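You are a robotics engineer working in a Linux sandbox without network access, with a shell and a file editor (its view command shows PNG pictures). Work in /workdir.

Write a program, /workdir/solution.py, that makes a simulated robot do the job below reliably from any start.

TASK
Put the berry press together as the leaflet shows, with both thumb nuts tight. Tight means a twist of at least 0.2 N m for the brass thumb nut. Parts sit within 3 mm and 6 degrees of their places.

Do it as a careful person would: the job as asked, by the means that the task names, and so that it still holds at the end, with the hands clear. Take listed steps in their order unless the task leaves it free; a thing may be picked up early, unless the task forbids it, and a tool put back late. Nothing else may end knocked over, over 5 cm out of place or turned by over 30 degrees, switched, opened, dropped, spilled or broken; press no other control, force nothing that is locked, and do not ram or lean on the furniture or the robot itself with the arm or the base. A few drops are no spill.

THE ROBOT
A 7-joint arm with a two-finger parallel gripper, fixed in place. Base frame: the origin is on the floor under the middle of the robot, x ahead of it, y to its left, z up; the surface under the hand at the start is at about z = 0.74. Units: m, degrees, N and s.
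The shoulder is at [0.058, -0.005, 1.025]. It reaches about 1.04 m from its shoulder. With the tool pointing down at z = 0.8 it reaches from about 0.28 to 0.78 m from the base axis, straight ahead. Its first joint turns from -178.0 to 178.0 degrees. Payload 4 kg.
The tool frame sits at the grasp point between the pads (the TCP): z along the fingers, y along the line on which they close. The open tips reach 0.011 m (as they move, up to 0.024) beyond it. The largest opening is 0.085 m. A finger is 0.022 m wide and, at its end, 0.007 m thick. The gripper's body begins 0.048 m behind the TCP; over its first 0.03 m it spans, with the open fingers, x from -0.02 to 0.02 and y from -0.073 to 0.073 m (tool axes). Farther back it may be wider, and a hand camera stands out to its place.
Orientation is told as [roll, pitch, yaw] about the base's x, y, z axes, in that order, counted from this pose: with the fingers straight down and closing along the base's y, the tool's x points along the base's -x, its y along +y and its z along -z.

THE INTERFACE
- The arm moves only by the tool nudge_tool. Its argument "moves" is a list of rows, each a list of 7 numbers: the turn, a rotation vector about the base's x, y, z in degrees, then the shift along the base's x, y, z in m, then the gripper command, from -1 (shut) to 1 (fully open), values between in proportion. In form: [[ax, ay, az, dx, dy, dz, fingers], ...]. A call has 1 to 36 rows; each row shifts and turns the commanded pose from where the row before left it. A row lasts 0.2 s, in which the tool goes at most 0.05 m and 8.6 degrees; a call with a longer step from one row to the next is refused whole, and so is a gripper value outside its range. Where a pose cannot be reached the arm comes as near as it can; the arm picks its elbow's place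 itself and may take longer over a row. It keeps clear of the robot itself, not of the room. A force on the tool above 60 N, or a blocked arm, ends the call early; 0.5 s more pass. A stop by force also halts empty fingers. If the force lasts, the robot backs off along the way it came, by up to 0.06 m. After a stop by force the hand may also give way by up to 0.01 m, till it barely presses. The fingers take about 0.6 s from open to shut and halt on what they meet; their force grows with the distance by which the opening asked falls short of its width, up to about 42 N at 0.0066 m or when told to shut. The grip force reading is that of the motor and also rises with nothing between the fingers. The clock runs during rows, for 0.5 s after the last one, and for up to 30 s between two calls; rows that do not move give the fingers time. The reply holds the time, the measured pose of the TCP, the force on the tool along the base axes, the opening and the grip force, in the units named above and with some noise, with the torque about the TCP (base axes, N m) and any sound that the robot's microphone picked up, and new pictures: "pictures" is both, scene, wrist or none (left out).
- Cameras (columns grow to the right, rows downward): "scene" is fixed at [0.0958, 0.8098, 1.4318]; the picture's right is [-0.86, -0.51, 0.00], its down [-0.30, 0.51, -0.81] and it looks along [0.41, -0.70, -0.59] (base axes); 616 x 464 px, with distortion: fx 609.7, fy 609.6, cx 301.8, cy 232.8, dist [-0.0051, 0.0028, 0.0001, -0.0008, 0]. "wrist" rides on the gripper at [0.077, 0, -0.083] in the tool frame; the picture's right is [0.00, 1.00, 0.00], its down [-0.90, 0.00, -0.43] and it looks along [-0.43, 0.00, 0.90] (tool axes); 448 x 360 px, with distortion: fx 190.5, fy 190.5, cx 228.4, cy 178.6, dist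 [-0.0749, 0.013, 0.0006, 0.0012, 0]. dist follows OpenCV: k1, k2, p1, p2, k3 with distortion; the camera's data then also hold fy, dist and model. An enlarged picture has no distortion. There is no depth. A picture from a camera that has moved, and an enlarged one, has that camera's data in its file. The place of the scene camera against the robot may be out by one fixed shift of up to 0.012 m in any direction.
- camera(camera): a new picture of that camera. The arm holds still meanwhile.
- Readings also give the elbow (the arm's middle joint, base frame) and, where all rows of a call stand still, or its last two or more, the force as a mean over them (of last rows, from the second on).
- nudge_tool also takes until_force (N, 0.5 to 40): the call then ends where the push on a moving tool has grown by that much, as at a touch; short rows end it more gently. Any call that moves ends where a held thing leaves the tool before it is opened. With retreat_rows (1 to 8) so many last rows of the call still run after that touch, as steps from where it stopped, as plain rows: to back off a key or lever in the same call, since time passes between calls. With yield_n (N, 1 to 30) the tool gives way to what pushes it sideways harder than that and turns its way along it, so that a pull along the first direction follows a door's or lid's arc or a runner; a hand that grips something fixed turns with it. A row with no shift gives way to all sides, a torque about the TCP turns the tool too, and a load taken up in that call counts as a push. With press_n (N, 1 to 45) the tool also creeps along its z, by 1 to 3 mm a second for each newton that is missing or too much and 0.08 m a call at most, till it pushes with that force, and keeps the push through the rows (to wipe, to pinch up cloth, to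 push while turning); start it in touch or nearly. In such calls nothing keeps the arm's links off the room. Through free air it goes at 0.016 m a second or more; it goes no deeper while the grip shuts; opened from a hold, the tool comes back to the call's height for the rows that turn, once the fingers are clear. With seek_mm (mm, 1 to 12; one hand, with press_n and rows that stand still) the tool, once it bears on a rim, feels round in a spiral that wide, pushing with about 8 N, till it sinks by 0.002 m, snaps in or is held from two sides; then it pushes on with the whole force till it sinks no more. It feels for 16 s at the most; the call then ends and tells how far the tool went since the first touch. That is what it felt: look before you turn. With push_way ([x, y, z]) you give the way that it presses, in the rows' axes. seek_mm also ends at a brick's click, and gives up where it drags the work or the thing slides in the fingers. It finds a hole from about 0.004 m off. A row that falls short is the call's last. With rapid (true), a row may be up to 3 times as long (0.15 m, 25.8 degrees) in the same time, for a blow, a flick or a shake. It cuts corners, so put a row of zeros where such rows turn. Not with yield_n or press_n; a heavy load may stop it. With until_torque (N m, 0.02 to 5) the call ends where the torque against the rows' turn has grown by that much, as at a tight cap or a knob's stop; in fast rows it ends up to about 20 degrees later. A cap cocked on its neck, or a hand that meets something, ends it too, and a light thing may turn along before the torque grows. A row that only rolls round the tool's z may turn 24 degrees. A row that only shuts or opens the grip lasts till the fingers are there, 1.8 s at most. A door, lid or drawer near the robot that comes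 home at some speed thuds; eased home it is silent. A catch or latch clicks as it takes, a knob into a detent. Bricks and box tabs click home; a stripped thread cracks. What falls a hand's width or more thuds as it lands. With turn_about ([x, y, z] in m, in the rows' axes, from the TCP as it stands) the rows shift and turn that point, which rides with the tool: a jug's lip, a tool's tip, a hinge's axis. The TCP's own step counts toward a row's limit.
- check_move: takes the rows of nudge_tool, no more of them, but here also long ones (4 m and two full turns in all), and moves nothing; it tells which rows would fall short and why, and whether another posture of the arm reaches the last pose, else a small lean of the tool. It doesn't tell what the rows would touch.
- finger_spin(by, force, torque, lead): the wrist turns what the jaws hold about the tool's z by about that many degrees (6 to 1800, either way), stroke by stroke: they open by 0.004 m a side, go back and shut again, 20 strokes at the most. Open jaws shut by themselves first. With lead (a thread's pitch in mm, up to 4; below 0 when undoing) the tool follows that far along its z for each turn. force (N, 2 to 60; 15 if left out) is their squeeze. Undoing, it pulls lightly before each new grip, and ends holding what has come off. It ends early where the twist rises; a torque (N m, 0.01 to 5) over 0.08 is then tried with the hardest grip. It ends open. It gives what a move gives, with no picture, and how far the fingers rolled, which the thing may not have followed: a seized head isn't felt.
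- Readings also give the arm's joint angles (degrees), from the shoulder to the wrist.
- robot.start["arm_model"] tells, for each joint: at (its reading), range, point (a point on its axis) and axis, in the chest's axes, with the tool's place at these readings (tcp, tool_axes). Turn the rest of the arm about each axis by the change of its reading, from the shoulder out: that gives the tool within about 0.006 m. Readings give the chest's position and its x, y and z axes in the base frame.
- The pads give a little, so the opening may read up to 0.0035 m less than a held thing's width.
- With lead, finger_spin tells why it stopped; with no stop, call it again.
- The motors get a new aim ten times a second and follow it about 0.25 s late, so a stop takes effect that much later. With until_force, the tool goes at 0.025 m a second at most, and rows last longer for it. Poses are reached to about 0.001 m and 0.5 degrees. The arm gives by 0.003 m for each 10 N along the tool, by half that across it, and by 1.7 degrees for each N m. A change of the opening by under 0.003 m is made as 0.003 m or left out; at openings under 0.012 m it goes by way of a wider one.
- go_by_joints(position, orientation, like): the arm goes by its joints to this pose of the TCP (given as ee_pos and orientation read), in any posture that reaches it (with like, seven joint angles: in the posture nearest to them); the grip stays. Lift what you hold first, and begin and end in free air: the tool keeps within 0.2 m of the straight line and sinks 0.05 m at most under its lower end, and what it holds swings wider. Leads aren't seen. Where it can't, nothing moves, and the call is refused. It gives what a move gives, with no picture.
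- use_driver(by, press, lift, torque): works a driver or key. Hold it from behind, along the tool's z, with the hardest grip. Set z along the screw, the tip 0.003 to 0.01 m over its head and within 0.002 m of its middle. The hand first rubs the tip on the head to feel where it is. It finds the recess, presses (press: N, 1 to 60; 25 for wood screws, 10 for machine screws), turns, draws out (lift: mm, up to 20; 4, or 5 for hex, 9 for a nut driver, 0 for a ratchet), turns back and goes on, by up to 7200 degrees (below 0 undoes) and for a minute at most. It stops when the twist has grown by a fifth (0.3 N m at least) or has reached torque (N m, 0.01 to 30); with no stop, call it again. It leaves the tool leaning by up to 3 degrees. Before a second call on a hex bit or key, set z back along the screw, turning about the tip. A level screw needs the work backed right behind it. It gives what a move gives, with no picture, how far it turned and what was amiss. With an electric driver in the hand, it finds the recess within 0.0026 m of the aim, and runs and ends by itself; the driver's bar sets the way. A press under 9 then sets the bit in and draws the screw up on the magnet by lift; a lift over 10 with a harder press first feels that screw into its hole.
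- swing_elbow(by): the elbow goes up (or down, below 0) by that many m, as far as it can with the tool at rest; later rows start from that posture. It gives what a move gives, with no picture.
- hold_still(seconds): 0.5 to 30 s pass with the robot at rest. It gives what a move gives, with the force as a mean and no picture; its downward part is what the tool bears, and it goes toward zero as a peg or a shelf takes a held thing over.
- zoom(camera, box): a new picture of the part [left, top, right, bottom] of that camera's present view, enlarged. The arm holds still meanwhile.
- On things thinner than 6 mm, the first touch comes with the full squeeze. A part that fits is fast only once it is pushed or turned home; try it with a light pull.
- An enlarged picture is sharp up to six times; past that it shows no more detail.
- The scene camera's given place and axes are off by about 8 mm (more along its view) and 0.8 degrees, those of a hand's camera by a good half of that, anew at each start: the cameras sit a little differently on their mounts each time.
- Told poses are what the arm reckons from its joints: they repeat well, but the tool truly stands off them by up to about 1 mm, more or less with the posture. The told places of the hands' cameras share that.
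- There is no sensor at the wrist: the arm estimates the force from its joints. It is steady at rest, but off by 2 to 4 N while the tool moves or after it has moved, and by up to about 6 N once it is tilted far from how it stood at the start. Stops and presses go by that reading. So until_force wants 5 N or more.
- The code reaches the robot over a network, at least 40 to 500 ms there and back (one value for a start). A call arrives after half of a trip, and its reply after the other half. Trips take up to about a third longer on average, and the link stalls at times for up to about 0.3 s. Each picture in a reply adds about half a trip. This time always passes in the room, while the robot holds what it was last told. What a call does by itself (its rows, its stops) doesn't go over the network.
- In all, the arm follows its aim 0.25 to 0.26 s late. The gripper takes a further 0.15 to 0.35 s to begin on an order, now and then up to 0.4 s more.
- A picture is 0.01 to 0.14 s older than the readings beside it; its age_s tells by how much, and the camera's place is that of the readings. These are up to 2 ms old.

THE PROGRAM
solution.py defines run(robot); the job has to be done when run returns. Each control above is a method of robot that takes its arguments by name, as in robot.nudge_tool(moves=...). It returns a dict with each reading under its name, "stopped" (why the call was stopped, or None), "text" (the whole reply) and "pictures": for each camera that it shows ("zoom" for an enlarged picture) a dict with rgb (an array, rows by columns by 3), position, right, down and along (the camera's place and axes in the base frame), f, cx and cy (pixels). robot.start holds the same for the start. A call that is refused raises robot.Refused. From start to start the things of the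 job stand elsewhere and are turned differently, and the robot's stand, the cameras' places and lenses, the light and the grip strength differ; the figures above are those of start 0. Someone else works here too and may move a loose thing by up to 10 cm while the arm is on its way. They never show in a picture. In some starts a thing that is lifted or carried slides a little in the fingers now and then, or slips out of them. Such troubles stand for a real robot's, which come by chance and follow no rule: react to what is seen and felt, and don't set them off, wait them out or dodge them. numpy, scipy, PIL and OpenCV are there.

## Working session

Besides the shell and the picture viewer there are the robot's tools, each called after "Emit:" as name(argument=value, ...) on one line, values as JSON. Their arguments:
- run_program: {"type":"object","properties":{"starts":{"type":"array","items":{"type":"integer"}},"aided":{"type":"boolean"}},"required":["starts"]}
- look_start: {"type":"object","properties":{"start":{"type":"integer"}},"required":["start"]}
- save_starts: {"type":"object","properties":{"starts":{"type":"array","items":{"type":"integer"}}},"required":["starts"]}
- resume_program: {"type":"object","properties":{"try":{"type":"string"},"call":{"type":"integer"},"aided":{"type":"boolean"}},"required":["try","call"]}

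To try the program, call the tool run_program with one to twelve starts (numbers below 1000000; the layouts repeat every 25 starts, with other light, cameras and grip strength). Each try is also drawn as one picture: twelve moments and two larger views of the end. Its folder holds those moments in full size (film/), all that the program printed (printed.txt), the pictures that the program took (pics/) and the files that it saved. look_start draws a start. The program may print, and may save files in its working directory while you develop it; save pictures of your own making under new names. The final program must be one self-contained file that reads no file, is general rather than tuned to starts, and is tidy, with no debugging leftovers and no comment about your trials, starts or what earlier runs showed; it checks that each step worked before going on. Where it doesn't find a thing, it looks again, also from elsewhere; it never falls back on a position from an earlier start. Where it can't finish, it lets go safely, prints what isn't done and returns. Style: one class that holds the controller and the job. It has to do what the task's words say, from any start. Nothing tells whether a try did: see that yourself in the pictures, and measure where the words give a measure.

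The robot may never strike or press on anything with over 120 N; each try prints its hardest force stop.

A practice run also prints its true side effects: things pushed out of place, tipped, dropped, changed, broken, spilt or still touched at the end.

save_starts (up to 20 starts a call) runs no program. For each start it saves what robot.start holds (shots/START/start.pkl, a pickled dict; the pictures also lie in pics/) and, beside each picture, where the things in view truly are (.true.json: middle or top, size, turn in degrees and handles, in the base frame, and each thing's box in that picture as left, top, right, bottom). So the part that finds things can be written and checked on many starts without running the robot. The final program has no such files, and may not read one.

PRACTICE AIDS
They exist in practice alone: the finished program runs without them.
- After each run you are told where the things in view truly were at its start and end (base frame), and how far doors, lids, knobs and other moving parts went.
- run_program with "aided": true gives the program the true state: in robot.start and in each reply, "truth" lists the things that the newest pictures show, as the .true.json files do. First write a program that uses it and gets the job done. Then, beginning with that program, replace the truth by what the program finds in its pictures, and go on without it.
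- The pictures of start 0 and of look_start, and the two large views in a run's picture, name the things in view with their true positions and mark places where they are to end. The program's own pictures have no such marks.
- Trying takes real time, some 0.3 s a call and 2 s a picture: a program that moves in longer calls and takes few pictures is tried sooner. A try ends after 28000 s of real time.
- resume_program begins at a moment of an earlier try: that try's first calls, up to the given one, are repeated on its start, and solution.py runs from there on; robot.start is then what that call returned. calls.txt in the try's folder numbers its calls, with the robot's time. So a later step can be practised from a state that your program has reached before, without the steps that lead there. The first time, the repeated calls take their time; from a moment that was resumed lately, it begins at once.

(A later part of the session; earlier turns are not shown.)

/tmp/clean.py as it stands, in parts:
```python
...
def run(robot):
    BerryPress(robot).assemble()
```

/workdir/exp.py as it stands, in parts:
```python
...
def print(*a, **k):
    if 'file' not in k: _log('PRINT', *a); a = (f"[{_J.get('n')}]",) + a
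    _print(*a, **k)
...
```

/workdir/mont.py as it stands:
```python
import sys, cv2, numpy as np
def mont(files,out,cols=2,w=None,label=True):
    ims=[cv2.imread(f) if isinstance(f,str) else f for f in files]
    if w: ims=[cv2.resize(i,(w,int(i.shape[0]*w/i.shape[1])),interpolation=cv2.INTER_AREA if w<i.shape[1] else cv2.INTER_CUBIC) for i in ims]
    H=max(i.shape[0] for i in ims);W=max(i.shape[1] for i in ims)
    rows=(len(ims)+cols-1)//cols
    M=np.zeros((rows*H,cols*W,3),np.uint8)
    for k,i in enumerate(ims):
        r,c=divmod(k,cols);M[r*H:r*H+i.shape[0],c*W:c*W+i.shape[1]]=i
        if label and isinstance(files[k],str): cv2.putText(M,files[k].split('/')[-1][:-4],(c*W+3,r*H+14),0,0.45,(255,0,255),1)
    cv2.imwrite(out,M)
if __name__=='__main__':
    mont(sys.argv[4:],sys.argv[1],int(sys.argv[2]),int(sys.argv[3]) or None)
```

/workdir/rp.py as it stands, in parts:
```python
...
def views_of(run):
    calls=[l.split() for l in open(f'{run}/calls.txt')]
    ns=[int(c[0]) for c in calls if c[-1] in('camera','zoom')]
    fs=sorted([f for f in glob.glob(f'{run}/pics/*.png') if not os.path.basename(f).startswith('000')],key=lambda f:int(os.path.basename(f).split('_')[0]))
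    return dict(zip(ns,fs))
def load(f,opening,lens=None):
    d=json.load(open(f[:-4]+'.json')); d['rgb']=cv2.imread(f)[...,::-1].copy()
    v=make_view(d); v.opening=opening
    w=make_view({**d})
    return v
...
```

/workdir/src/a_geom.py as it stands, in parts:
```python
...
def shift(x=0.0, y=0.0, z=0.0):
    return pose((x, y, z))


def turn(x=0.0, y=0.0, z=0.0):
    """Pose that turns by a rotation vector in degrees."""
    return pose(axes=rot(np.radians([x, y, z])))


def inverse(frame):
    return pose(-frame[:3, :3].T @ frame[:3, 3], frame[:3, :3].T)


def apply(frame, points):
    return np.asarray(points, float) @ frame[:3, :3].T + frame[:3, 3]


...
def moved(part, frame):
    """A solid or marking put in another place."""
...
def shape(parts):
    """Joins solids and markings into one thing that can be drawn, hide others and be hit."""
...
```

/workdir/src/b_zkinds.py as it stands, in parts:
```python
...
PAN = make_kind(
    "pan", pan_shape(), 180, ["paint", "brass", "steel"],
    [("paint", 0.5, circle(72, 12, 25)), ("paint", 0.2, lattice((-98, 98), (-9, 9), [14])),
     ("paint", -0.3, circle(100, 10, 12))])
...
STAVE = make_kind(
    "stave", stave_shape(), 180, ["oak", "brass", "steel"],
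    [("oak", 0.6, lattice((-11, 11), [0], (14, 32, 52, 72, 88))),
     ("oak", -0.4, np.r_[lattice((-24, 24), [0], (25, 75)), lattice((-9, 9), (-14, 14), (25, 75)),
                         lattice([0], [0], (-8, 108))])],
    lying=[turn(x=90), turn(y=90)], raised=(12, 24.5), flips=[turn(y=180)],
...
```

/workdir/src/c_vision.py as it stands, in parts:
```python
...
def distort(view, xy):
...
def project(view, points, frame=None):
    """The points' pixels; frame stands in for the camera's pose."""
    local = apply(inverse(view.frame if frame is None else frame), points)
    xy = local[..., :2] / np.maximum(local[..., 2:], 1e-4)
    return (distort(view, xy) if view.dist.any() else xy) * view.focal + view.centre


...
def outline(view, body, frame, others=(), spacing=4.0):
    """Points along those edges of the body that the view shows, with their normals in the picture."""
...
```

Emit:
run_program(starts=[20,21,22,23,24])

```text
start 20: the program ran to its end; ended at 983 s after 330 calls; force stops 0; side effects: none; picture: runs/028_start20/film.png
truly, at the start (base frame, m): press pan middle [0.682, 0.187, 0.824], turned -84.0 degrees; oak stave middle [0.454, 0.192, 0.79], turned -69.0 degrees; oak stave middle [0.466, 0.572, 0.79], turned -31.0 degrees; oak stave middle [0.42, 0.137, 0.79], turned -168.0 degrees; oak stave middle [0.594, 0.579, 0.79], turned 21.0 degrees; oak stave middle [0.39, 0.467, 0.747], turned -58.0 degrees; oak stave middle [0.564, 0.596, 0.747], turned 153.0 degrees; oak stave middle [0.539, 0.169, 0.79], turned -76.0 degrees; oak stave middle [0.487, 0.268, 0.79], turned -77.0 degrees; steel hoop middle [0.512, -0.064, 0.748], turned -76.0 degrees; wooden plunger middle [0.711, 0.414, 0.791], turned 160.0 degrees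; crossbar middle [0.655, -0.087, 0.769], turned 84.0 degrees; brass thumb nut middle [0.76, -0.162, 0.747], turned -109.0 degrees; brass thumb nut middle [0.408, -0.181, 0.747], turned -106.0 degrees; stave stand middle [0.511, 0.42, 0.752], turned -89.0 degrees
truly, at the end (base frame, m): press pan middle [0.682, 0.187, 0.824], turned -84.0 degrees; oak stave middle [0.725, 0.229, 0.804], turned 141.0 degrees; oak stave middle [0.733, 0.154, 0.804], turned 51.0 degrees; oak stave middle [0.745, 0.193, 0.804], turned -84.0 degrees; oak stave middle [0.651, 0.221, 0.804], turned 51.0 degrees; oak stave middle [0.658, 0.146, 0.804], turned 141.0 degrees; oak stave middle [0.639, 0.182, 0.804], turned 96.0 degrees; oak stave middle [0.687, 0.24, 0.804], turned 6.0 degrees; oak stave middle [0.697, 0.135, 0.804], turned 6.0 degrees; steel hoop middle [0.692, 0.188, 0.844], turned -84.0 degrees; wooden plunger middle [0.692, 0.189, 0.829], turned 158.0 degrees; crossbar middle [0.692, 0.188, 0.915], turned -84.0 degrees; brass thumb nut middle [0.682, 0.279, 0.907], turned -72.0 degrees; brass thumb nut middle [0.701, 0.096, 0.907], turned -69.0 degrees; press leaflet middle [0.916, 0.185, 0.873], turned -92.0 degrees
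Setback: the stave is no longer where it was.
The press is together and both nuts are tight.

start 21: the program ran to its end; ended at 921 s after 315 calls; force stops 0; side effects: none; picture: runs/028_start21/film.png
truly, at the start (base frame, m): press pan middle [0.664, -0.251, 0.824], turned 174.0 degrees; oak stave middle [0.449, -0.028, 0.79], turned 169.0 degrees; oak stave middle [0.466, -0.204, 0.79], turned -76.0 degrees; oak stave middle [0.676, 0.109, 0.79], turned -46.0 degrees; oak stave middle [0.553, -0.112, 0.79], turned 166.0 degrees; oak stave middle [0.729, -0.105, 0.79], turned 151.0 degrees; oak stave middle [0.431, -0.098, 0.79], turned 168.0 degrees; oak stave middle [0.451, 0.099, 0.79], turned -63.0 degrees; oak stave middle [0.441, 0.022, 0.79], turned 122.0 degrees; steel hoop middle [0.458, -0.475, 0.748], turned 116.0 degrees; wooden plunger middle [0.689, -0.022, 0.791], turned -100.0 degrees; crossbar middle [0.703, -0.556, 0.769], turned 158.0 degrees; brass thumb nut middle [0.675, -0.459, 0.747], turned -112.0 degrees; brass thumb nut middle [0.393, -0.341, 0.747], turned -170.0 degrees
truly, at the end (base frame, m): press pan middle [0.611, -0.242, 0.824], turned 174.0 degrees; oak stave middle [0.615, -0.199, 0.804], turned 174.0 degrees; oak stave middle [0.663, -0.258, 0.804], turned -96.0 degrees; oak stave middle [0.569, -0.285, 0.804], turned -51.0 degrees; oak stave middle [0.557, -0.246, 0.804], turned 84.0 degrees; oak stave middle [0.643, -0.293, 0.804], turned -141.0 degrees; oak stave middle [0.651, -0.219, 0.804], turned 129.0 degrees; oak stave middle [0.576, -0.211, 0.804], turned 39.0 degrees; oak stave middle [0.604, -0.305, 0.804], turned 174.0 degrees; steel hoop middle [0.61, -0.252, 0.844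], turned -6.0 degrees; wooden plunger middle [0.61, -0.251, 0.829], turned -117.0 degrees; crossbar middle [0.609, -0.253, 0.915], turned 174.0 degrees; brass thumb nut middle [0.518, -0.242, 0.907], turned -35.0 degrees; brass thumb nut middle [0.701, -0.261, 0.907], turned -149.0 degrees; stave stand middle [0.55, 0.029, 0.752], turned -90.0 degrees
Setback: the pan is no longer where it was.
The press is together and both nuts are tight.

start 22: the program ran to its end; ended at 1023 s after 311 calls; force stops 0; side effects: none; picture: runs/028_start22/film.png
truly, at the start (base frame, m): press pan middle [0.484, -0.45, 0.824], turned -135.0 degrees; oak stave middle [0.729, -0.257, 0.79], turned -50.0 degrees; oak stave middle [0.625, -0.407, 0.79], turned -68.0 degrees; oak stave middle [0.721, -0.08, 0.79], turned -22.0 degrees; oak stave middle [0.595, -0.133, 0.79], turned -67.0 degrees; oak stave middle [0.779, -0.164, 0.79], turned -87.0 degrees; oak stave middle [0.461, -0.293, 0.79], turned -45.0 degrees; oak stave middle [0.602, -0.356, 0.79], turned -125.0 degrees; oak stave middle [0.663, -0.101, 0.79], turned -178.0 degrees; steel hoop middle [0.322, -0.58, 0.748], turned 54.0 degrees; wooden plunger middle [0.781, -0.339, 0.791], turned -55.0 degrees; crossbar middle [0.404, -0.819, 0.769], turned -51.0 degrees; brass thumb nut middle [0.183, -0.671, 0.747], turned 126.0 degrees; brass thumb nut middle [0.144, -0.524, 0.747], turned 73.0 degrees
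truly, at the end (base frame, m): press pan middle [0.484, -0.45, 0.824], turned -135.0 degrees; oak stave middle [0.438, -0.457, 0.804], turned -90.0 degrees; oak stave middle [0.528, -0.495, 0.804], turned -135.0 degrees; oak stave middle [0.544, -0.457, 0.804], turned -90.0 degrees; oak stave middle [0.453, -0.495, 0.804], turned 135.0 degrees; oak stave middle [0.453, -0.42, 0.804], turned -135.0 degrees; oak stave middle [0.528, -0.42, 0.804], turned -45.0 degrees; oak stave middle [0.491, -0.404, 0.804], turned 0.0 degrees; oak stave middle [0.491, -0.51, 0.804], turned 180.0 degrees; steel hoop middle [0.491, -0.457, 0.844], turned 45.0 degrees; wooden plunger middle [0.49, -0.457, 0.829], turned -88.0 degrees; crossbar middle [0.492, -0.457, 0.915], turned -135.0 degrees; brass thumb nut middle [0.556, -0.392, 0.907], turned 143.0 degrees; brass thumb nut middle [0.426, -0.522, 0.907], turned 87.0 degrees; stave stand middle [0.622, -0.227, 0.752], turned -135.0 degrees; press leaflet middle [0.664, -0.673, 0.873], turned -142.0 degrees
Setback: the nut slipped out of the fingers.
The press is together and both nuts are tight.

start 23: the program ran to its end; ended at 896 s after 269 calls; force stops 0; side effects: none; picture: runs/028_start23/film.png
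truly, at the start (base frame, m): press pan middle [0.534, 0.066, 0.824], turned 0.0 degrees; oak stave middle [0.788, 0.248, 0.79], turned 76.0 degrees; oak stave middle [0.462, 0.42, 0.79], turned 2.0 degrees; oak stave middle [0.62, 0.418, 0.79], turned -134.0 degrees; oak stave middle [0.616, -0.085, 0.79], turned -122.0 degrees; oak stave middle [0.448, 0.208, 0.79], turned -147.0 degrees; oak stave middle [0.534, 0.423, 0.79], turned -27.0 degrees; oak stave middle [0.735, 0.04, 0.79], turned 165.0 degrees; oak stave middle [0.711, 0.35, 0.79], turned 163.0 degrees; steel hoop middle [0.61, -0.253, 0.748], turned -92.0 degrees; wooden plunger middle [0.67, 0.26, 0.791], turned -119.0 degrees; crossbar middle [0.822, -0.35, 0.769], turned 113.0 degrees; brass thumb nut middle [0.37, -0.406, 0.747], turned 97.0 degrees; brass thumb nut middle [0.747, -0.013, 0.747], turned 107.0 degrees; stave stand middle [0.55, 0.279, 0.752], turned -90.0 degrees
truly, at the end (base frame, m): press pan middle [0.534, 0.066, 0.824], turned 0.0 degrees; oak stave middle [0.497, 0.038, 0.804], turned 135.0 degrees; oak stave middle [0.481, 0.075, 0.804], turned -90.0 degrees; oak stave middle [0.533, 0.128, 0.804], turned -179.0 degrees; oak stave middle [0.587, 0.076, 0.804], turned -89.0 degrees; oak stave middle [0.571, 0.113, 0.804], turned 136.0 degrees; oak stave middle [0.534, 0.023, 0.804], turned 1.0 degrees; oak stave middle [0.571, 0.039, 0.804], turned -135.0 degrees; oak stave middle [0.496, 0.113, 0.804], turned 45.0 degrees; steel hoop middle [0.534, 0.076, 0.844], turned 1.0 degrees; wooden plunger middle [0.534, 0.074, 0.829], turned -130.0 degrees; crossbar middle [0.534, 0.076, 0.915], turned -180.0 degrees; brass thumb nut middle [0.442, 0.075, 0.907], turned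 161.0 degrees; brass thumb nut middle [0.626, 0.076, 0.907], turned 101.0 degrees; stave stand middle [0.55, 0.279, 0.752], turned -90.0 degrees
The press is together and both nuts are tight.

start 24: the program ran to its end; ended at 1014 s after 338 calls; force stops 0; side effects: none; picture: runs/028_start24/film.png
truly, at the start (base frame, m): press pan middle [0.617, 0.08, 0.824], turned -93.0 degrees; oak stave middle [0.423, 0.341, 0.79], turned -19.0 degrees; oak stave middle [0.473, 0.491, 0.79], turned -54.0 degrees; oak stave middle [0.491, 0.164, 0.79], turned -124.0 degrees; oak stave middle [0.425, 0.29, 0.79], turned -82.0 degrees; oak stave middle [0.653, 0.233, 0.79], turned 146.0 degrees; oak stave middle [0.764, 0.144, 0.79], turned 173.0 degrees; oak stave middle [0.566, 0.457, 0.79], turned -106.0 degrees; oak stave middle [0.415, 0.236, 0.747], turned -86.0 degrees; steel hoop middle [0.386, -0.012, 0.748], turned 65.0 degrees; wooden plunger middle [0.672, 0.446, 0.791], turned 126.0 degrees; crossbar middle [0.627, -0.354, 0.769], turned 99.0 degrees; brass thumb nut middle [0.605, -0.156, 0.747], turned -9.0 degrees; brass thumb nut middle [0.708, -0.066, 0.747], turned -5.0 degrees; stave stand middle [0.541, 0.334, 0.752], turned -93.0 degrees
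truly, at the end (base frame, m): press pan middle [0.617, 0.08, 0.824], turned -93.0 degrees; oak stave middle [0.624, 0.026, 0.804], turned -3.0 degrees; oak stave middle [0.662, 0.04, 0.804], turned -138.0 degrees; oak stave middle [0.63, 0.132, 0.804], turned -3.0 degrees; oak stave middle [0.666, 0.115, 0.804], turned 132.0 degrees; oak stave middle [0.591, 0.119, 0.804], turned -138.0 degrees; oak stave middle [0.587, 0.044, 0.804], turned 132.0 degrees; oak stave middle [0.68, 0.076, 0.804], turned -93.0 degrees; oak stave middle [0.574, 0.082, 0.804], turned 87.0 degrees; steel hoop middle [0.627, 0.08, 0.844], turned 87.0 degrees; wooden plunger middle [0.627, 0.079, 0.829], turned 99.0 degrees; crossbar middle [0.627, 0.079, 0.915], turned -93.0 degrees; brass thumb nut middle [0.622, -0.013, 0.907], turned 1.0 degrees; brass thumb nut middle [0.632, 0.171, 0.907], turned 0.0 degrees; press leaflet middle [0.913, 0.032, 0.873], turned -94.0 degrees
Setback: the stave slipped out of the fingers.
Setback: the hoop slipped out of the fingers.
The press is together and both nuts are tight.
```

```bash
cd /workdir; ls runs/028_start21 | head; cat runs/028_start21/printed.txt; awk '{printf "%s:%s ", $1, $NF}' runs/028_start21/calls.txt | cut -c1-1300; ls runs/028_start21/pics | sed -n 1,70p | tr '\n' ' '
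```

```text
calls.txt
film
film.png
pics
printed.txt
solution.py
Setback: the pan is no longer where it was.
The press is together and both nuts are tight.
1:go_by_joints 2:camera 3:nudge_tool 4:camera 5:nudge_tool 6:camera 7:nudge_tool 8:camera 9:nudge_tool 10:camera 11:nudge_tool 12:camera 13:nudge_tool 14:camera 15:nudge_tool 16:camera 17:nudge_tool 18:camera 19:nudge_tool 20:camera 21:nudge_tool 22:nudge_tool 23:zoom 24:nudge_tool 25:zoom 26:nudge_tool 27:zoom 28:nudge_tool 29:zoom 30:nudge_tool 31:zoom 32:nudge_tool 33:camera 34:camera 35:nudge_tool 36:nudge_tool 37:nudge_tool 38:nudge_tool 39:nudge_tool 40:nudge_tool 41:nudge_tool 42:zoom 43:nudge_tool 44:zoom 45:nudge_tool 46:camera 47:zoom 48:nudge_tool 49:nudge_tool 50:nudge_tool 51:zoom 52:nudge_tool 53:zoom 54:nudge_tool 55:nudge_tool 56:nudge_tool 57:nudge_tool 58:nudge_tool 59:nudge_tool 60:nudge_tool 61:zoom 62:nudge_tool 63:camera 64:zoom 65:nudge_tool 66:nudge_tool 67:nudge_tool 68:zoom 69:nudge_tool 70:zoom 71:nudge_tool 72:nudge_tool 73:nudge_tool 74:nudge_tool 75:nudge_tool 76:nudge_tool 77:nudge_tool 78:zoom 79:nudge_tool 80:camera 81:zoom 82:nudge_tool 83:nudge_tool 84:nudge_tool 85:zoom 86:nudge_tool 87:zoom 88:nudge_tool 89:nudge_tool 90:nudge_tool 91:nudge_tool 92:nudge_tool 93:nudge_tool 94:nudge_tool 95:zoom 96:nudge_tool 97:camera 98:zoom 99:nudge_tool 100:nudge_tool 101:nudge_tool 102:zoom 103:nudge_tool 104:zoom 105:nudge_tool 106:nudge_tool 107:nudge_to
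000_scene.json 000_scene.png 000_wrist.json 000_wrist.png 003_wrist.json 003_wrist.png 005_wrist.json 005_wrist.png 007_wrist.json 007_wrist.png 010_wrist.json 010_wrist.png 012_wrist.json 012_wrist.png 014_wrist.json 014_wrist.png 017_wrist.json 017_wrist.png 019_wrist.json 019_wrist.png 021_wrist.json 021_wrist.png 023_wrist.json 023_wrist.png 027_zoom.json 027_zoom.png 030_zoom.json 030_zoom.png 032_zoom.json 032_zoom.png 035_zoom.json 035_zoom.png 037_zoom.json 037_zoom.png 040_wrist.json 040_wrist.png 041_wrist.json 041_wrist.png 051_zoom.json 051_zoom.png 054_zoom.json 054_zoom.png 056_wrist.json 056_wrist.png 057_zoom.json 057_zoom.png 063_zoom.json 063_zoom.png 065_zoom.json 065_zoom.png 075_zoom.json 075_zoom.png 077_wrist.json 077_wrist.png 078_zoom.json 078_zoom.png 084_zoom.json 084_zoom.png 086_zoom.json 086_zoom.png 095_zoom.json 095_zoom.png 098_wrist.json 098_wrist.png 099_zoom.json 099_zoom.png 104_zoom.json 104_zoom.png 106_zoom.json 106_zoom.png 
```

View /workdir/runs/028_start21/film.png

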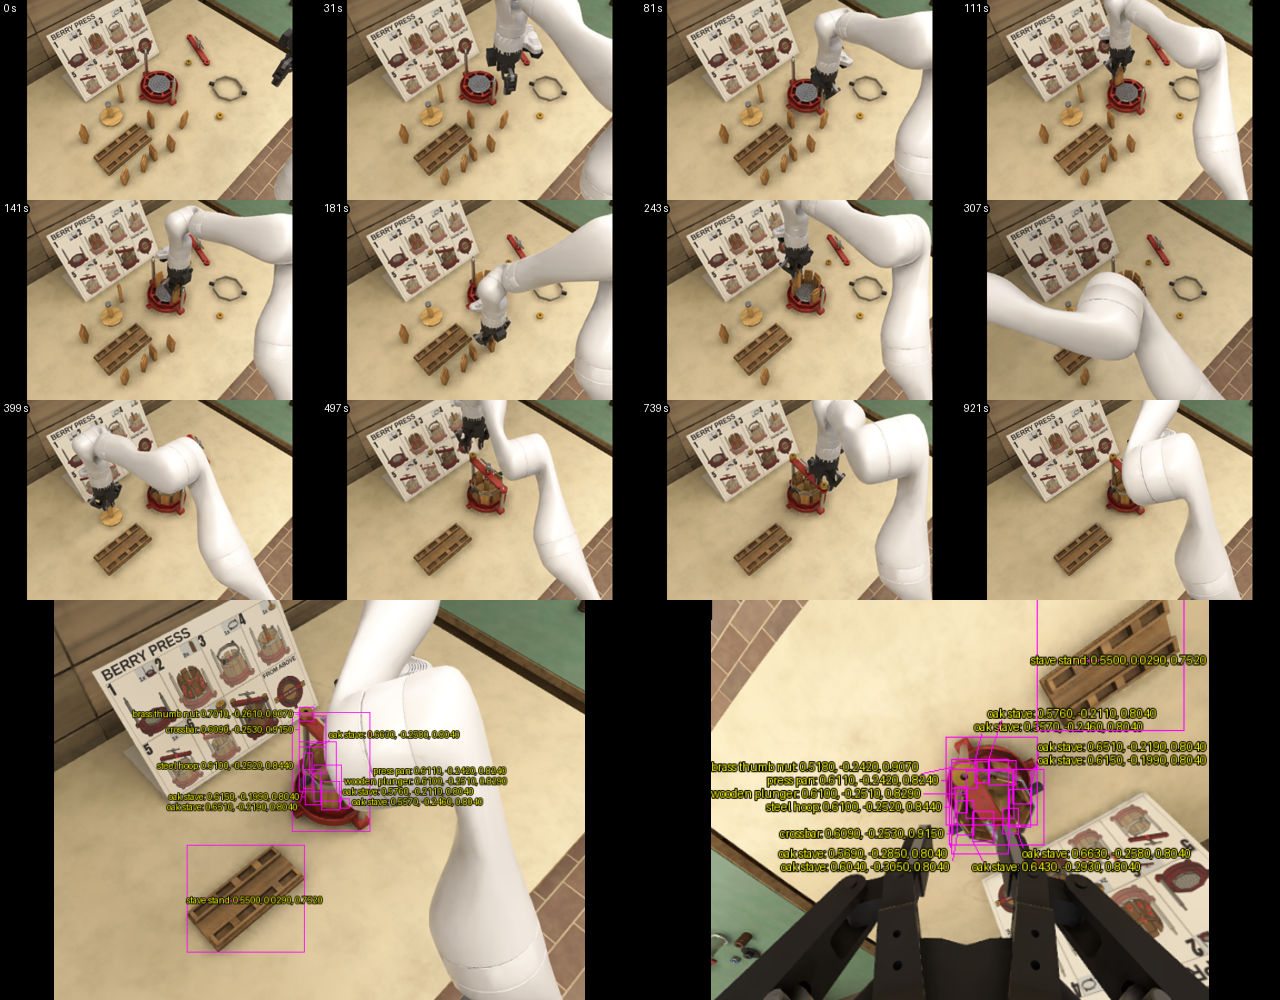

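```bash
cd /workdir; n=$(grep go_by_joints runs/028_start21/calls.txt | sed -n 2p | cut -d' ' -f1); sed -n "$((n-14)),$((n+1))p" runs/028_start21/calls.txt | tr '\n' ';'; cat src/[a-h]*.py > /tmp/clean.py; python - <<E
exec(open('rp.py').read())
V=views_of('runs/028_start21'); ns=[k for k in sorted(V) if k<$n][-4:]; print(ns,[V[k] for k in ns])
import subprocess; subprocess.run(['python','mont.py','/tmp/m.png','2','600']+[V[k] for k in ns])
E
```

```text
153 272.3 s zoom;154 276.4 s nudge_tool;155 276.5 s zoom;156 277.5 s nudge_tool;157 278.3 s nudge_tool;158 279.7 s nudge_tool;159 281.1 s nudge_tool;160 282.2 s nudge_tool;161 284.2 s nudge_tool;162 285.8 s nudge_tool;163 285.9 s zoom;164 290.2 s nudge_tool;165 290.3 s camera;166 293.0 s nudge_tool;167 298.0 s go_by_joints;168 298.1 s camera;[153, 155, 163, 165] ['runs/028_start21/pics/181_zoom.png', 'runs/028_start21/pics/183_zoom.png', 'runs/028_start21/pics/191_zoom.png', 'runs/028_start21/pics/194_wrist.png']
```

View /tmp/m.png

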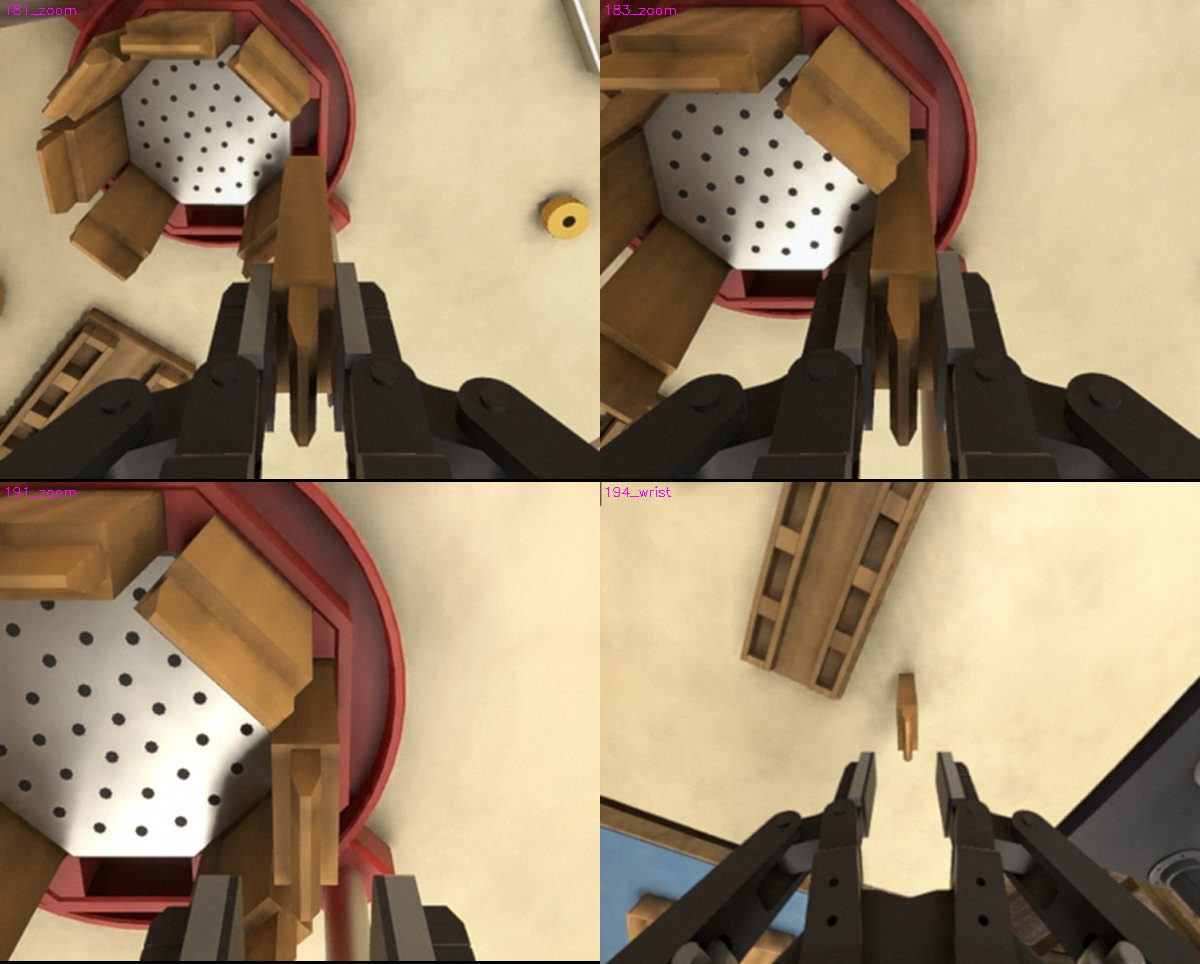

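```bash
cd /workdir; python - <<'E'
exec(open('rp.py').read())
v=load('runs/028_start21/pics/194_wrist.png',32)
f=shift(0.610,-0.252,0.74)@turn(z=174)
parts=list(PAN.body.parts)
for s in STAVE.seats: parts+=[moved(p,s) for p in STAVE.body.parts]
b=shape(parts)
l=outline(v,b,f); print(len(l.local), l.pixels.min(0,initial=1e9), l.pixels.max(0,initial=-1))
loc=apply(inverse(v.frame),apply(f,l.local)); print(loc[::10].round(3))
print(v.dist, apply(inverse(v.frame),apply(f,b.middle)).round(3))
c=apply(inverse(v.frame),apply(f,b.corners)); r=np.hypot(c[:,0],c[:,1])/c[:,2]; print(r.min(),r.max())
p=project(v,apply(f,b.corners)); print(p.min(0),p.max(0))
rr=np.linspace(0,3,13); print(distort(v,np.c_[rr,rr*0])[:,0].round(2))
E
```

```text
53 [169.8043149   11.36671422] [289.86485913 346.14054729]
[[ 0.098 -0.272 -0.032]
 [ 0.095 -0.266 -0.038]
 [ 0.096 -0.267 -0.046]
 [ 0.094 -0.263 -0.062]
 [ 0.092 -0.259 -0.06 ]
 [ 0.092 -0.259 -0.06 ]]
[-0.0749  0.013   0.0006  0.0012  0.    ] [ 0.014 -0.342 -0.006]
-148.66940668887796 2516.1128879419157
[-246119.01492721  -45064.53023216] [ 688969.39060433 3549549.54116097]
[0.   0.25 0.49 0.72 0.94 1.15 1.35 1.57 1.83 2.06 2.29 2.52 2.75]
```

```bash
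cd /workdir; python - <<'E'
exec(open('rp.py').read())
import subprocess
fs=[]
for s in (20,22,24):
    run=f'runs/028_start{s}'; V=views_of(run)
    js=[int(l.split()[0]) for l in open(run+'/calls.txt') if 'go_by' in l][1:]
    print(s,js)
    if s==20:
        ns=[k for k in sorted(V) if k<js[0]][-2:]; print(ns); fs+=[V[k] for k in ns]
        fs+=[V[k] for k in sorted(V) if k>js[0]][2:4]+[V[k] for k in sorted(V) if k<30][2:4]
subprocess.run(['python','mont.py','/tmp/m.png','2','560']+fs)
E
```

```text
20 [139]
[136, 137]
22 [267]
24 [161, 218]
```

View /tmp/m.png

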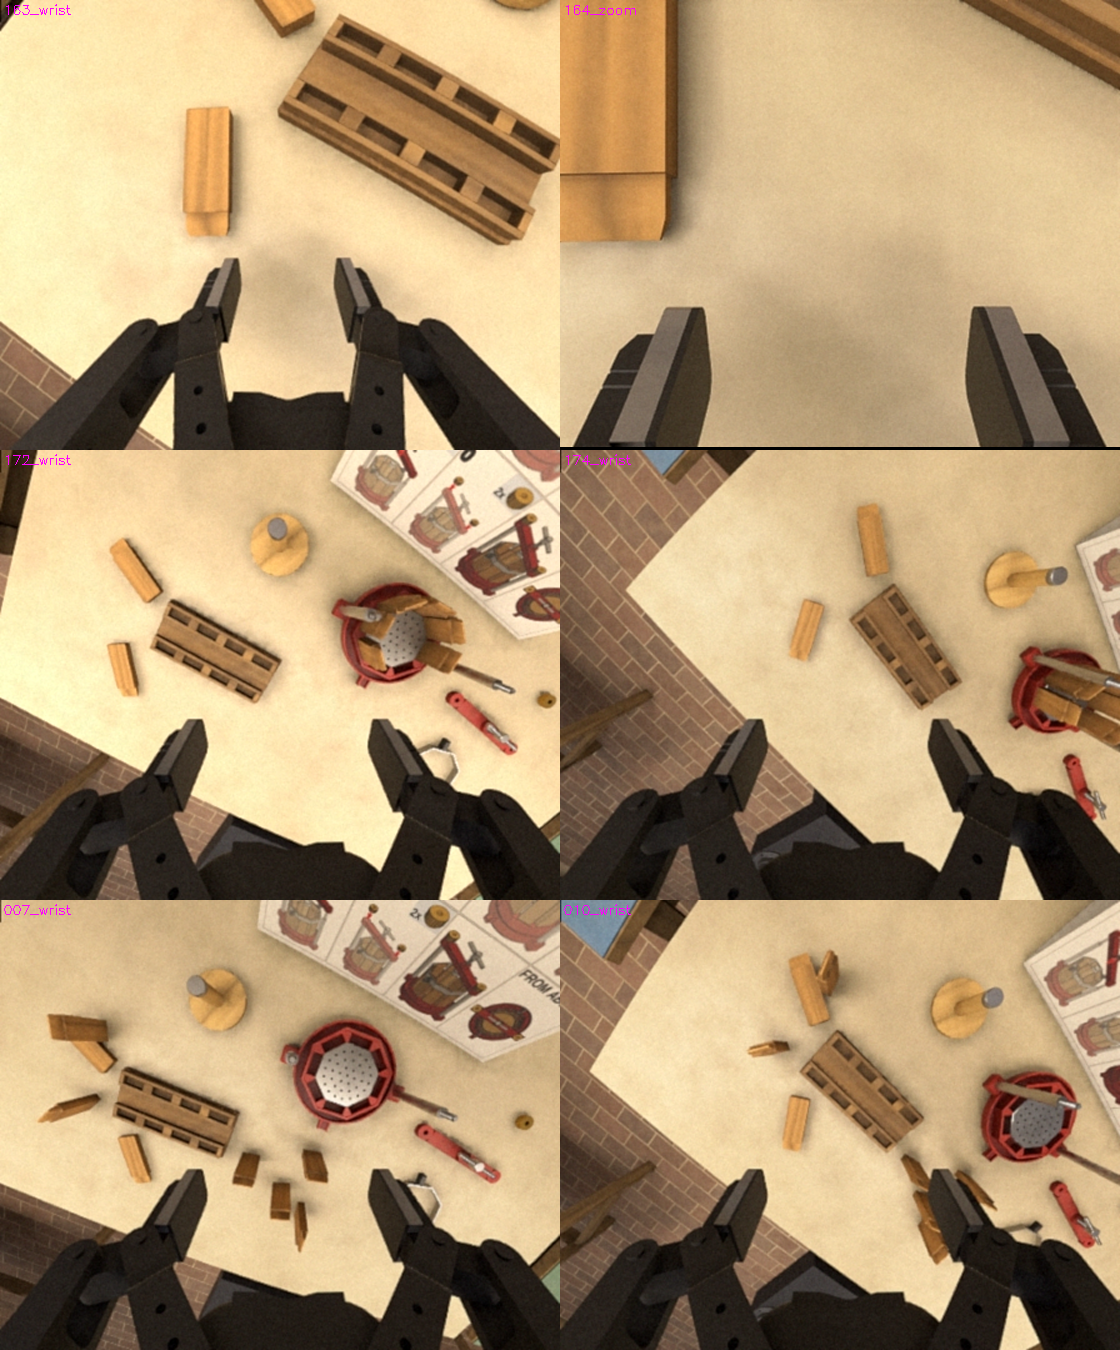

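```bash
cd /workdir && cat build.sh && wc -l src/*.py && md5sum solution.py final_v1.py && grep -n "1e-4" src/c_vision.py && grep -n "places_used" src/*.py
```

```text
#!/bin/bash
# build.sh [dev]
cd /workdir
python - "$@" <<'PY'
import glob,sys,re
out=''
for f in sorted(glob.glob('src/*.py')):
    s=open(f).read()
    out+= s if (not out or s.startswith('\n')) else '\n\n'+s
out=re.sub(r'\n{4,}','\n\n\n',out).rstrip('\n')+'\n'
out=re.sub(r'(?<!\n)\n\n(# -----|class )',r'\n\n\n\1',out)
if len(sys.argv)>1: out+='\n\n'+open(sys.argv[1]+'.py').read()
open('solution.py','w').write(out)
PY
  243 src/a_geom.py
  112 src/b_parts.py
  130 src/b_zkinds.py
  201 src/c_vision.py
  177 src/d_search.py
  223 src/e_arm.py
  111 src/f_survey.py
   96 src/g_plan.py
  305 src/h_job.py
 1598 total
acc39c3feac04f5752af9b5cf45fe64b  solution.py
acc39c3feac04f5752af9b5cf45fe64b  final_v1.py
25:    xy = local[..., :2] / np.maximum(local[..., 2:], 1e-4)
src/e_arm.py:22:        self.places_used = []
src/g_plan.py:93:            apart(frame, used)[0] < 0.06 and frame[:3, 2] @ used[:3, 2] > 0.6 for used in self.places_used)]
src/h_job.py:73:                        self.places_used.append(plan.goal)
src/h_job.py:182:        seat.filled, self.places_used = True, []
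```

```bash
cd /workdir && cat src/g_plan.py
```

```text
    # ------------------------------------------------------------ choosing grips and places

    def twist_cost(self, tools):
        """How unwelcome it is that the last joint is so far from its middle."""
        return (wrap(heading(tools[..., :3, 0]) - heading(tools[..., :3, 3] - self.shoulder)) / 130) ** 2

    def standoff(self, body, hold):
        """The step back along the tool that takes the fingers well off a held thing."""
        local = surface(body, inverse(hold))
        return shift(z=min(local[abs(local[:, 0]) < 0.03, 2].min() - 0.045, -0.05))

    def hand_fits(self, opening, tools, points, margin):
        """Whether the hand keeps off the table and the points in all these poses."""
        return all(lowest(hand(opening), tool) > self.table + min(margin, 2 * MM)
                   and clearance(hand(opening), tool, points, 0.01) > margin for tool in tools)

    def can_take(self, thing, grip, gap, points):
        """Whether the hand gets to a grip with this gap on either side of the thing."""
        tool = thing.frame @ grip.take
        if (not self.reachable(tool) or lowest(hand(grip.width), tool) < self.table + 2 * MM
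                or clearance(hand(grip.width + 3 * MM), grip.hold, surface(thing.body, np.eye(4)), MM) < 0):
            return False
        back = self.standoff(thing.body, grip.hold)
        way = [tool @ shift(z=part * back[2, 3]) for part in (0, 0.3, 0.6, 1)]
        return self.reachable(way[-1]) and self.hand_fits(grip.width + 2 * gap, way, points, 0.65 * gap)

    def can_leave(self, kind, hold, width, goal, points, seating, margin=2 * MM):
        """Whether a thing held so can be lowered to the goal and let go there."""
        tool = goal @ hold
        mouth, clear = (kind.mouth, kind.clear) if seating else (0.0, 0.03)
        back = self.standoff(kind.body, hold)
        if not all(map(self.reachable, (tool, shift(z=mouth + 0.006) @ tool, self.drawn_in(shift(z=clear) @ tool),
                                        self.drawn_in(tool @ back)))):
            return False
        way_out = [tool @ shift(z=part * back[2, 3]) for part in (0, 0.3, 0.6, 1)]
        way_in = [shift(z=height) @ tool for height in np.linspace(0, clear, 7)[1:]]
        bent = [self.drawn_in(step) @ inverse(hold) for step in way_in if self.overreach(step) > 0]
        return (self.hand_fits(width + 2 * RELEASE_GAP, way_out, points, margin)
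                and self.hand_fits(width, map(self.drawn_in, way_in), points, margin)
                and all(clearance(kind.body, frame, points) > 0.75 * margin for frame in bent))

    def best_goal(self, kind, hold, width, goals, points, seating, margin=2 * MM):
        """The first of the goals, which come in order of liking, that suits a thing held so."""
        goals = np.array(goals)
        tools = goals @ hold
        for k in np.argsort(self.twist_cost(tools) + (0 if seating else np.linspace(0, 2, len(goals)))):
            if (180 - lean(tools[k]) < 62 and lowest(hand(width), tools[k]) > self.table + margin
                    and self.can_leave(kind, hold, width, goals[k], points, seating, margin)):
                return goals[k]
        return None

    def plan(self, things, goals, seating):
        """The easiest way to take one of the things to one of the goals, or None."""
        kind = things[0].kind
        grips = grips_of(kind)
        at_goal = np.degrees(np.arccos(np.clip(-np.array(goals)[:, 2, :3] @ grips.holds[:, :3, 2].T, -1, 1))).min(0)
        suits = grips.firm & (at_goal < kind.steepest) if seating else at_goal < 61
        costs = grips.costs + np.where(suits, lean_cost(at_goal), np.inf)[:, None]
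        options = []
        for rank, thing in enumerate(things):
            tools = thing.frame @ grips.takes
            total = costs + lean_cost(180 - lean(tools)) + self.twist_cost(tools) + 0.1 * rank
            usable = np.isfinite(total) & (lean(tools) > 118) & (abs(tools[..., 2, 1]) < 0.5)
            options += [(total[k, roll] + extra, rank, k, roll, gap) for k, roll in np.argwhere(usable)
                        for gap, extra in ((0.009, 0), (0.005, 1.5))]
        points = [self.obstacles(thing) for thing in things]
        hopeless = set()
        for _, rank, k, roll, gap in sorted(options):
            grip = Record(take=grips.takes[k, roll], hold=grips.holds[k], width=grips.widths[k])
            if k not in hopeless and self.can_take(things[rank], grip, gap, points[rank]):
                goal = self.best_goal(kind, grip.hold, grip.width, goals, points[rank], seating)
                if goal is not None:
                    return Record(thing=things[rank], grip=grip, gap=gap, goal=goal)
                hopeless.add(k)
        return None

    def free_places(self, thing, upright):
        """Frames to set a thing down in on free table near it; lying, so that a leaning hand can stand it up."""
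        kind, points = thing.kind, self.obstacles(thing)
        points = cKDTree(points[points[:, 2] < self.table + 0.12, :2])
        stances = [stance for stance in kind.stances
                   if lowest(kind.body, stance) < MM and (lean(stance) < 1) == upright]
        spots = np.array([self.from_polar(self.azimuth + azimuth, radius, self.table)[:3, 3]
                          for azimuth in range(-60, 61, 3) for radius in np.arange(0.36, 0.63, 0.03)])
        room = points.query(spots[:, :2])[0] - max([girth(kind.body, stance) for stance in stances], default=0)
        inside = np.array([cv2.pointPolygonTest(self.table_top, spot[:2].tolist(), True) > 0.03 for spot in spots])
        usable = inside & (room > 0.025) & (np.linalg.norm(spots - self.press.frame[:3, 3], axis=1) > 0.2)
        cost = np.linalg.norm(spots - thing.frame[:3, 3], axis=1) + 8 * np.maximum(0.06 - room, 0)
        frames = [shift(*spot) @ turn(z=yaw) @ stance for spot in spots[usable][np.argsort(cost[usable])[:40:4]]
                  for stance in stances for yaw in range(0, 360, 30)]
        frames = [frame for frame in frames if not any(
            apart(frame, used)[0] < 0.06 and frame[:3, 2] @ used[:3, 2] > 0.6 for used in self.places_used)]
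        return [frame for frame in frames if upright or all(
            self.reachable(shift(*frame[:3, 3]) @ turn(z=heading(-frame[:3, 2])) @ turn(y=-pitch) @ turn(z=180)
                           @ pose(axes=TOOL_DOWN)) for pitch in (35, 55))]
```

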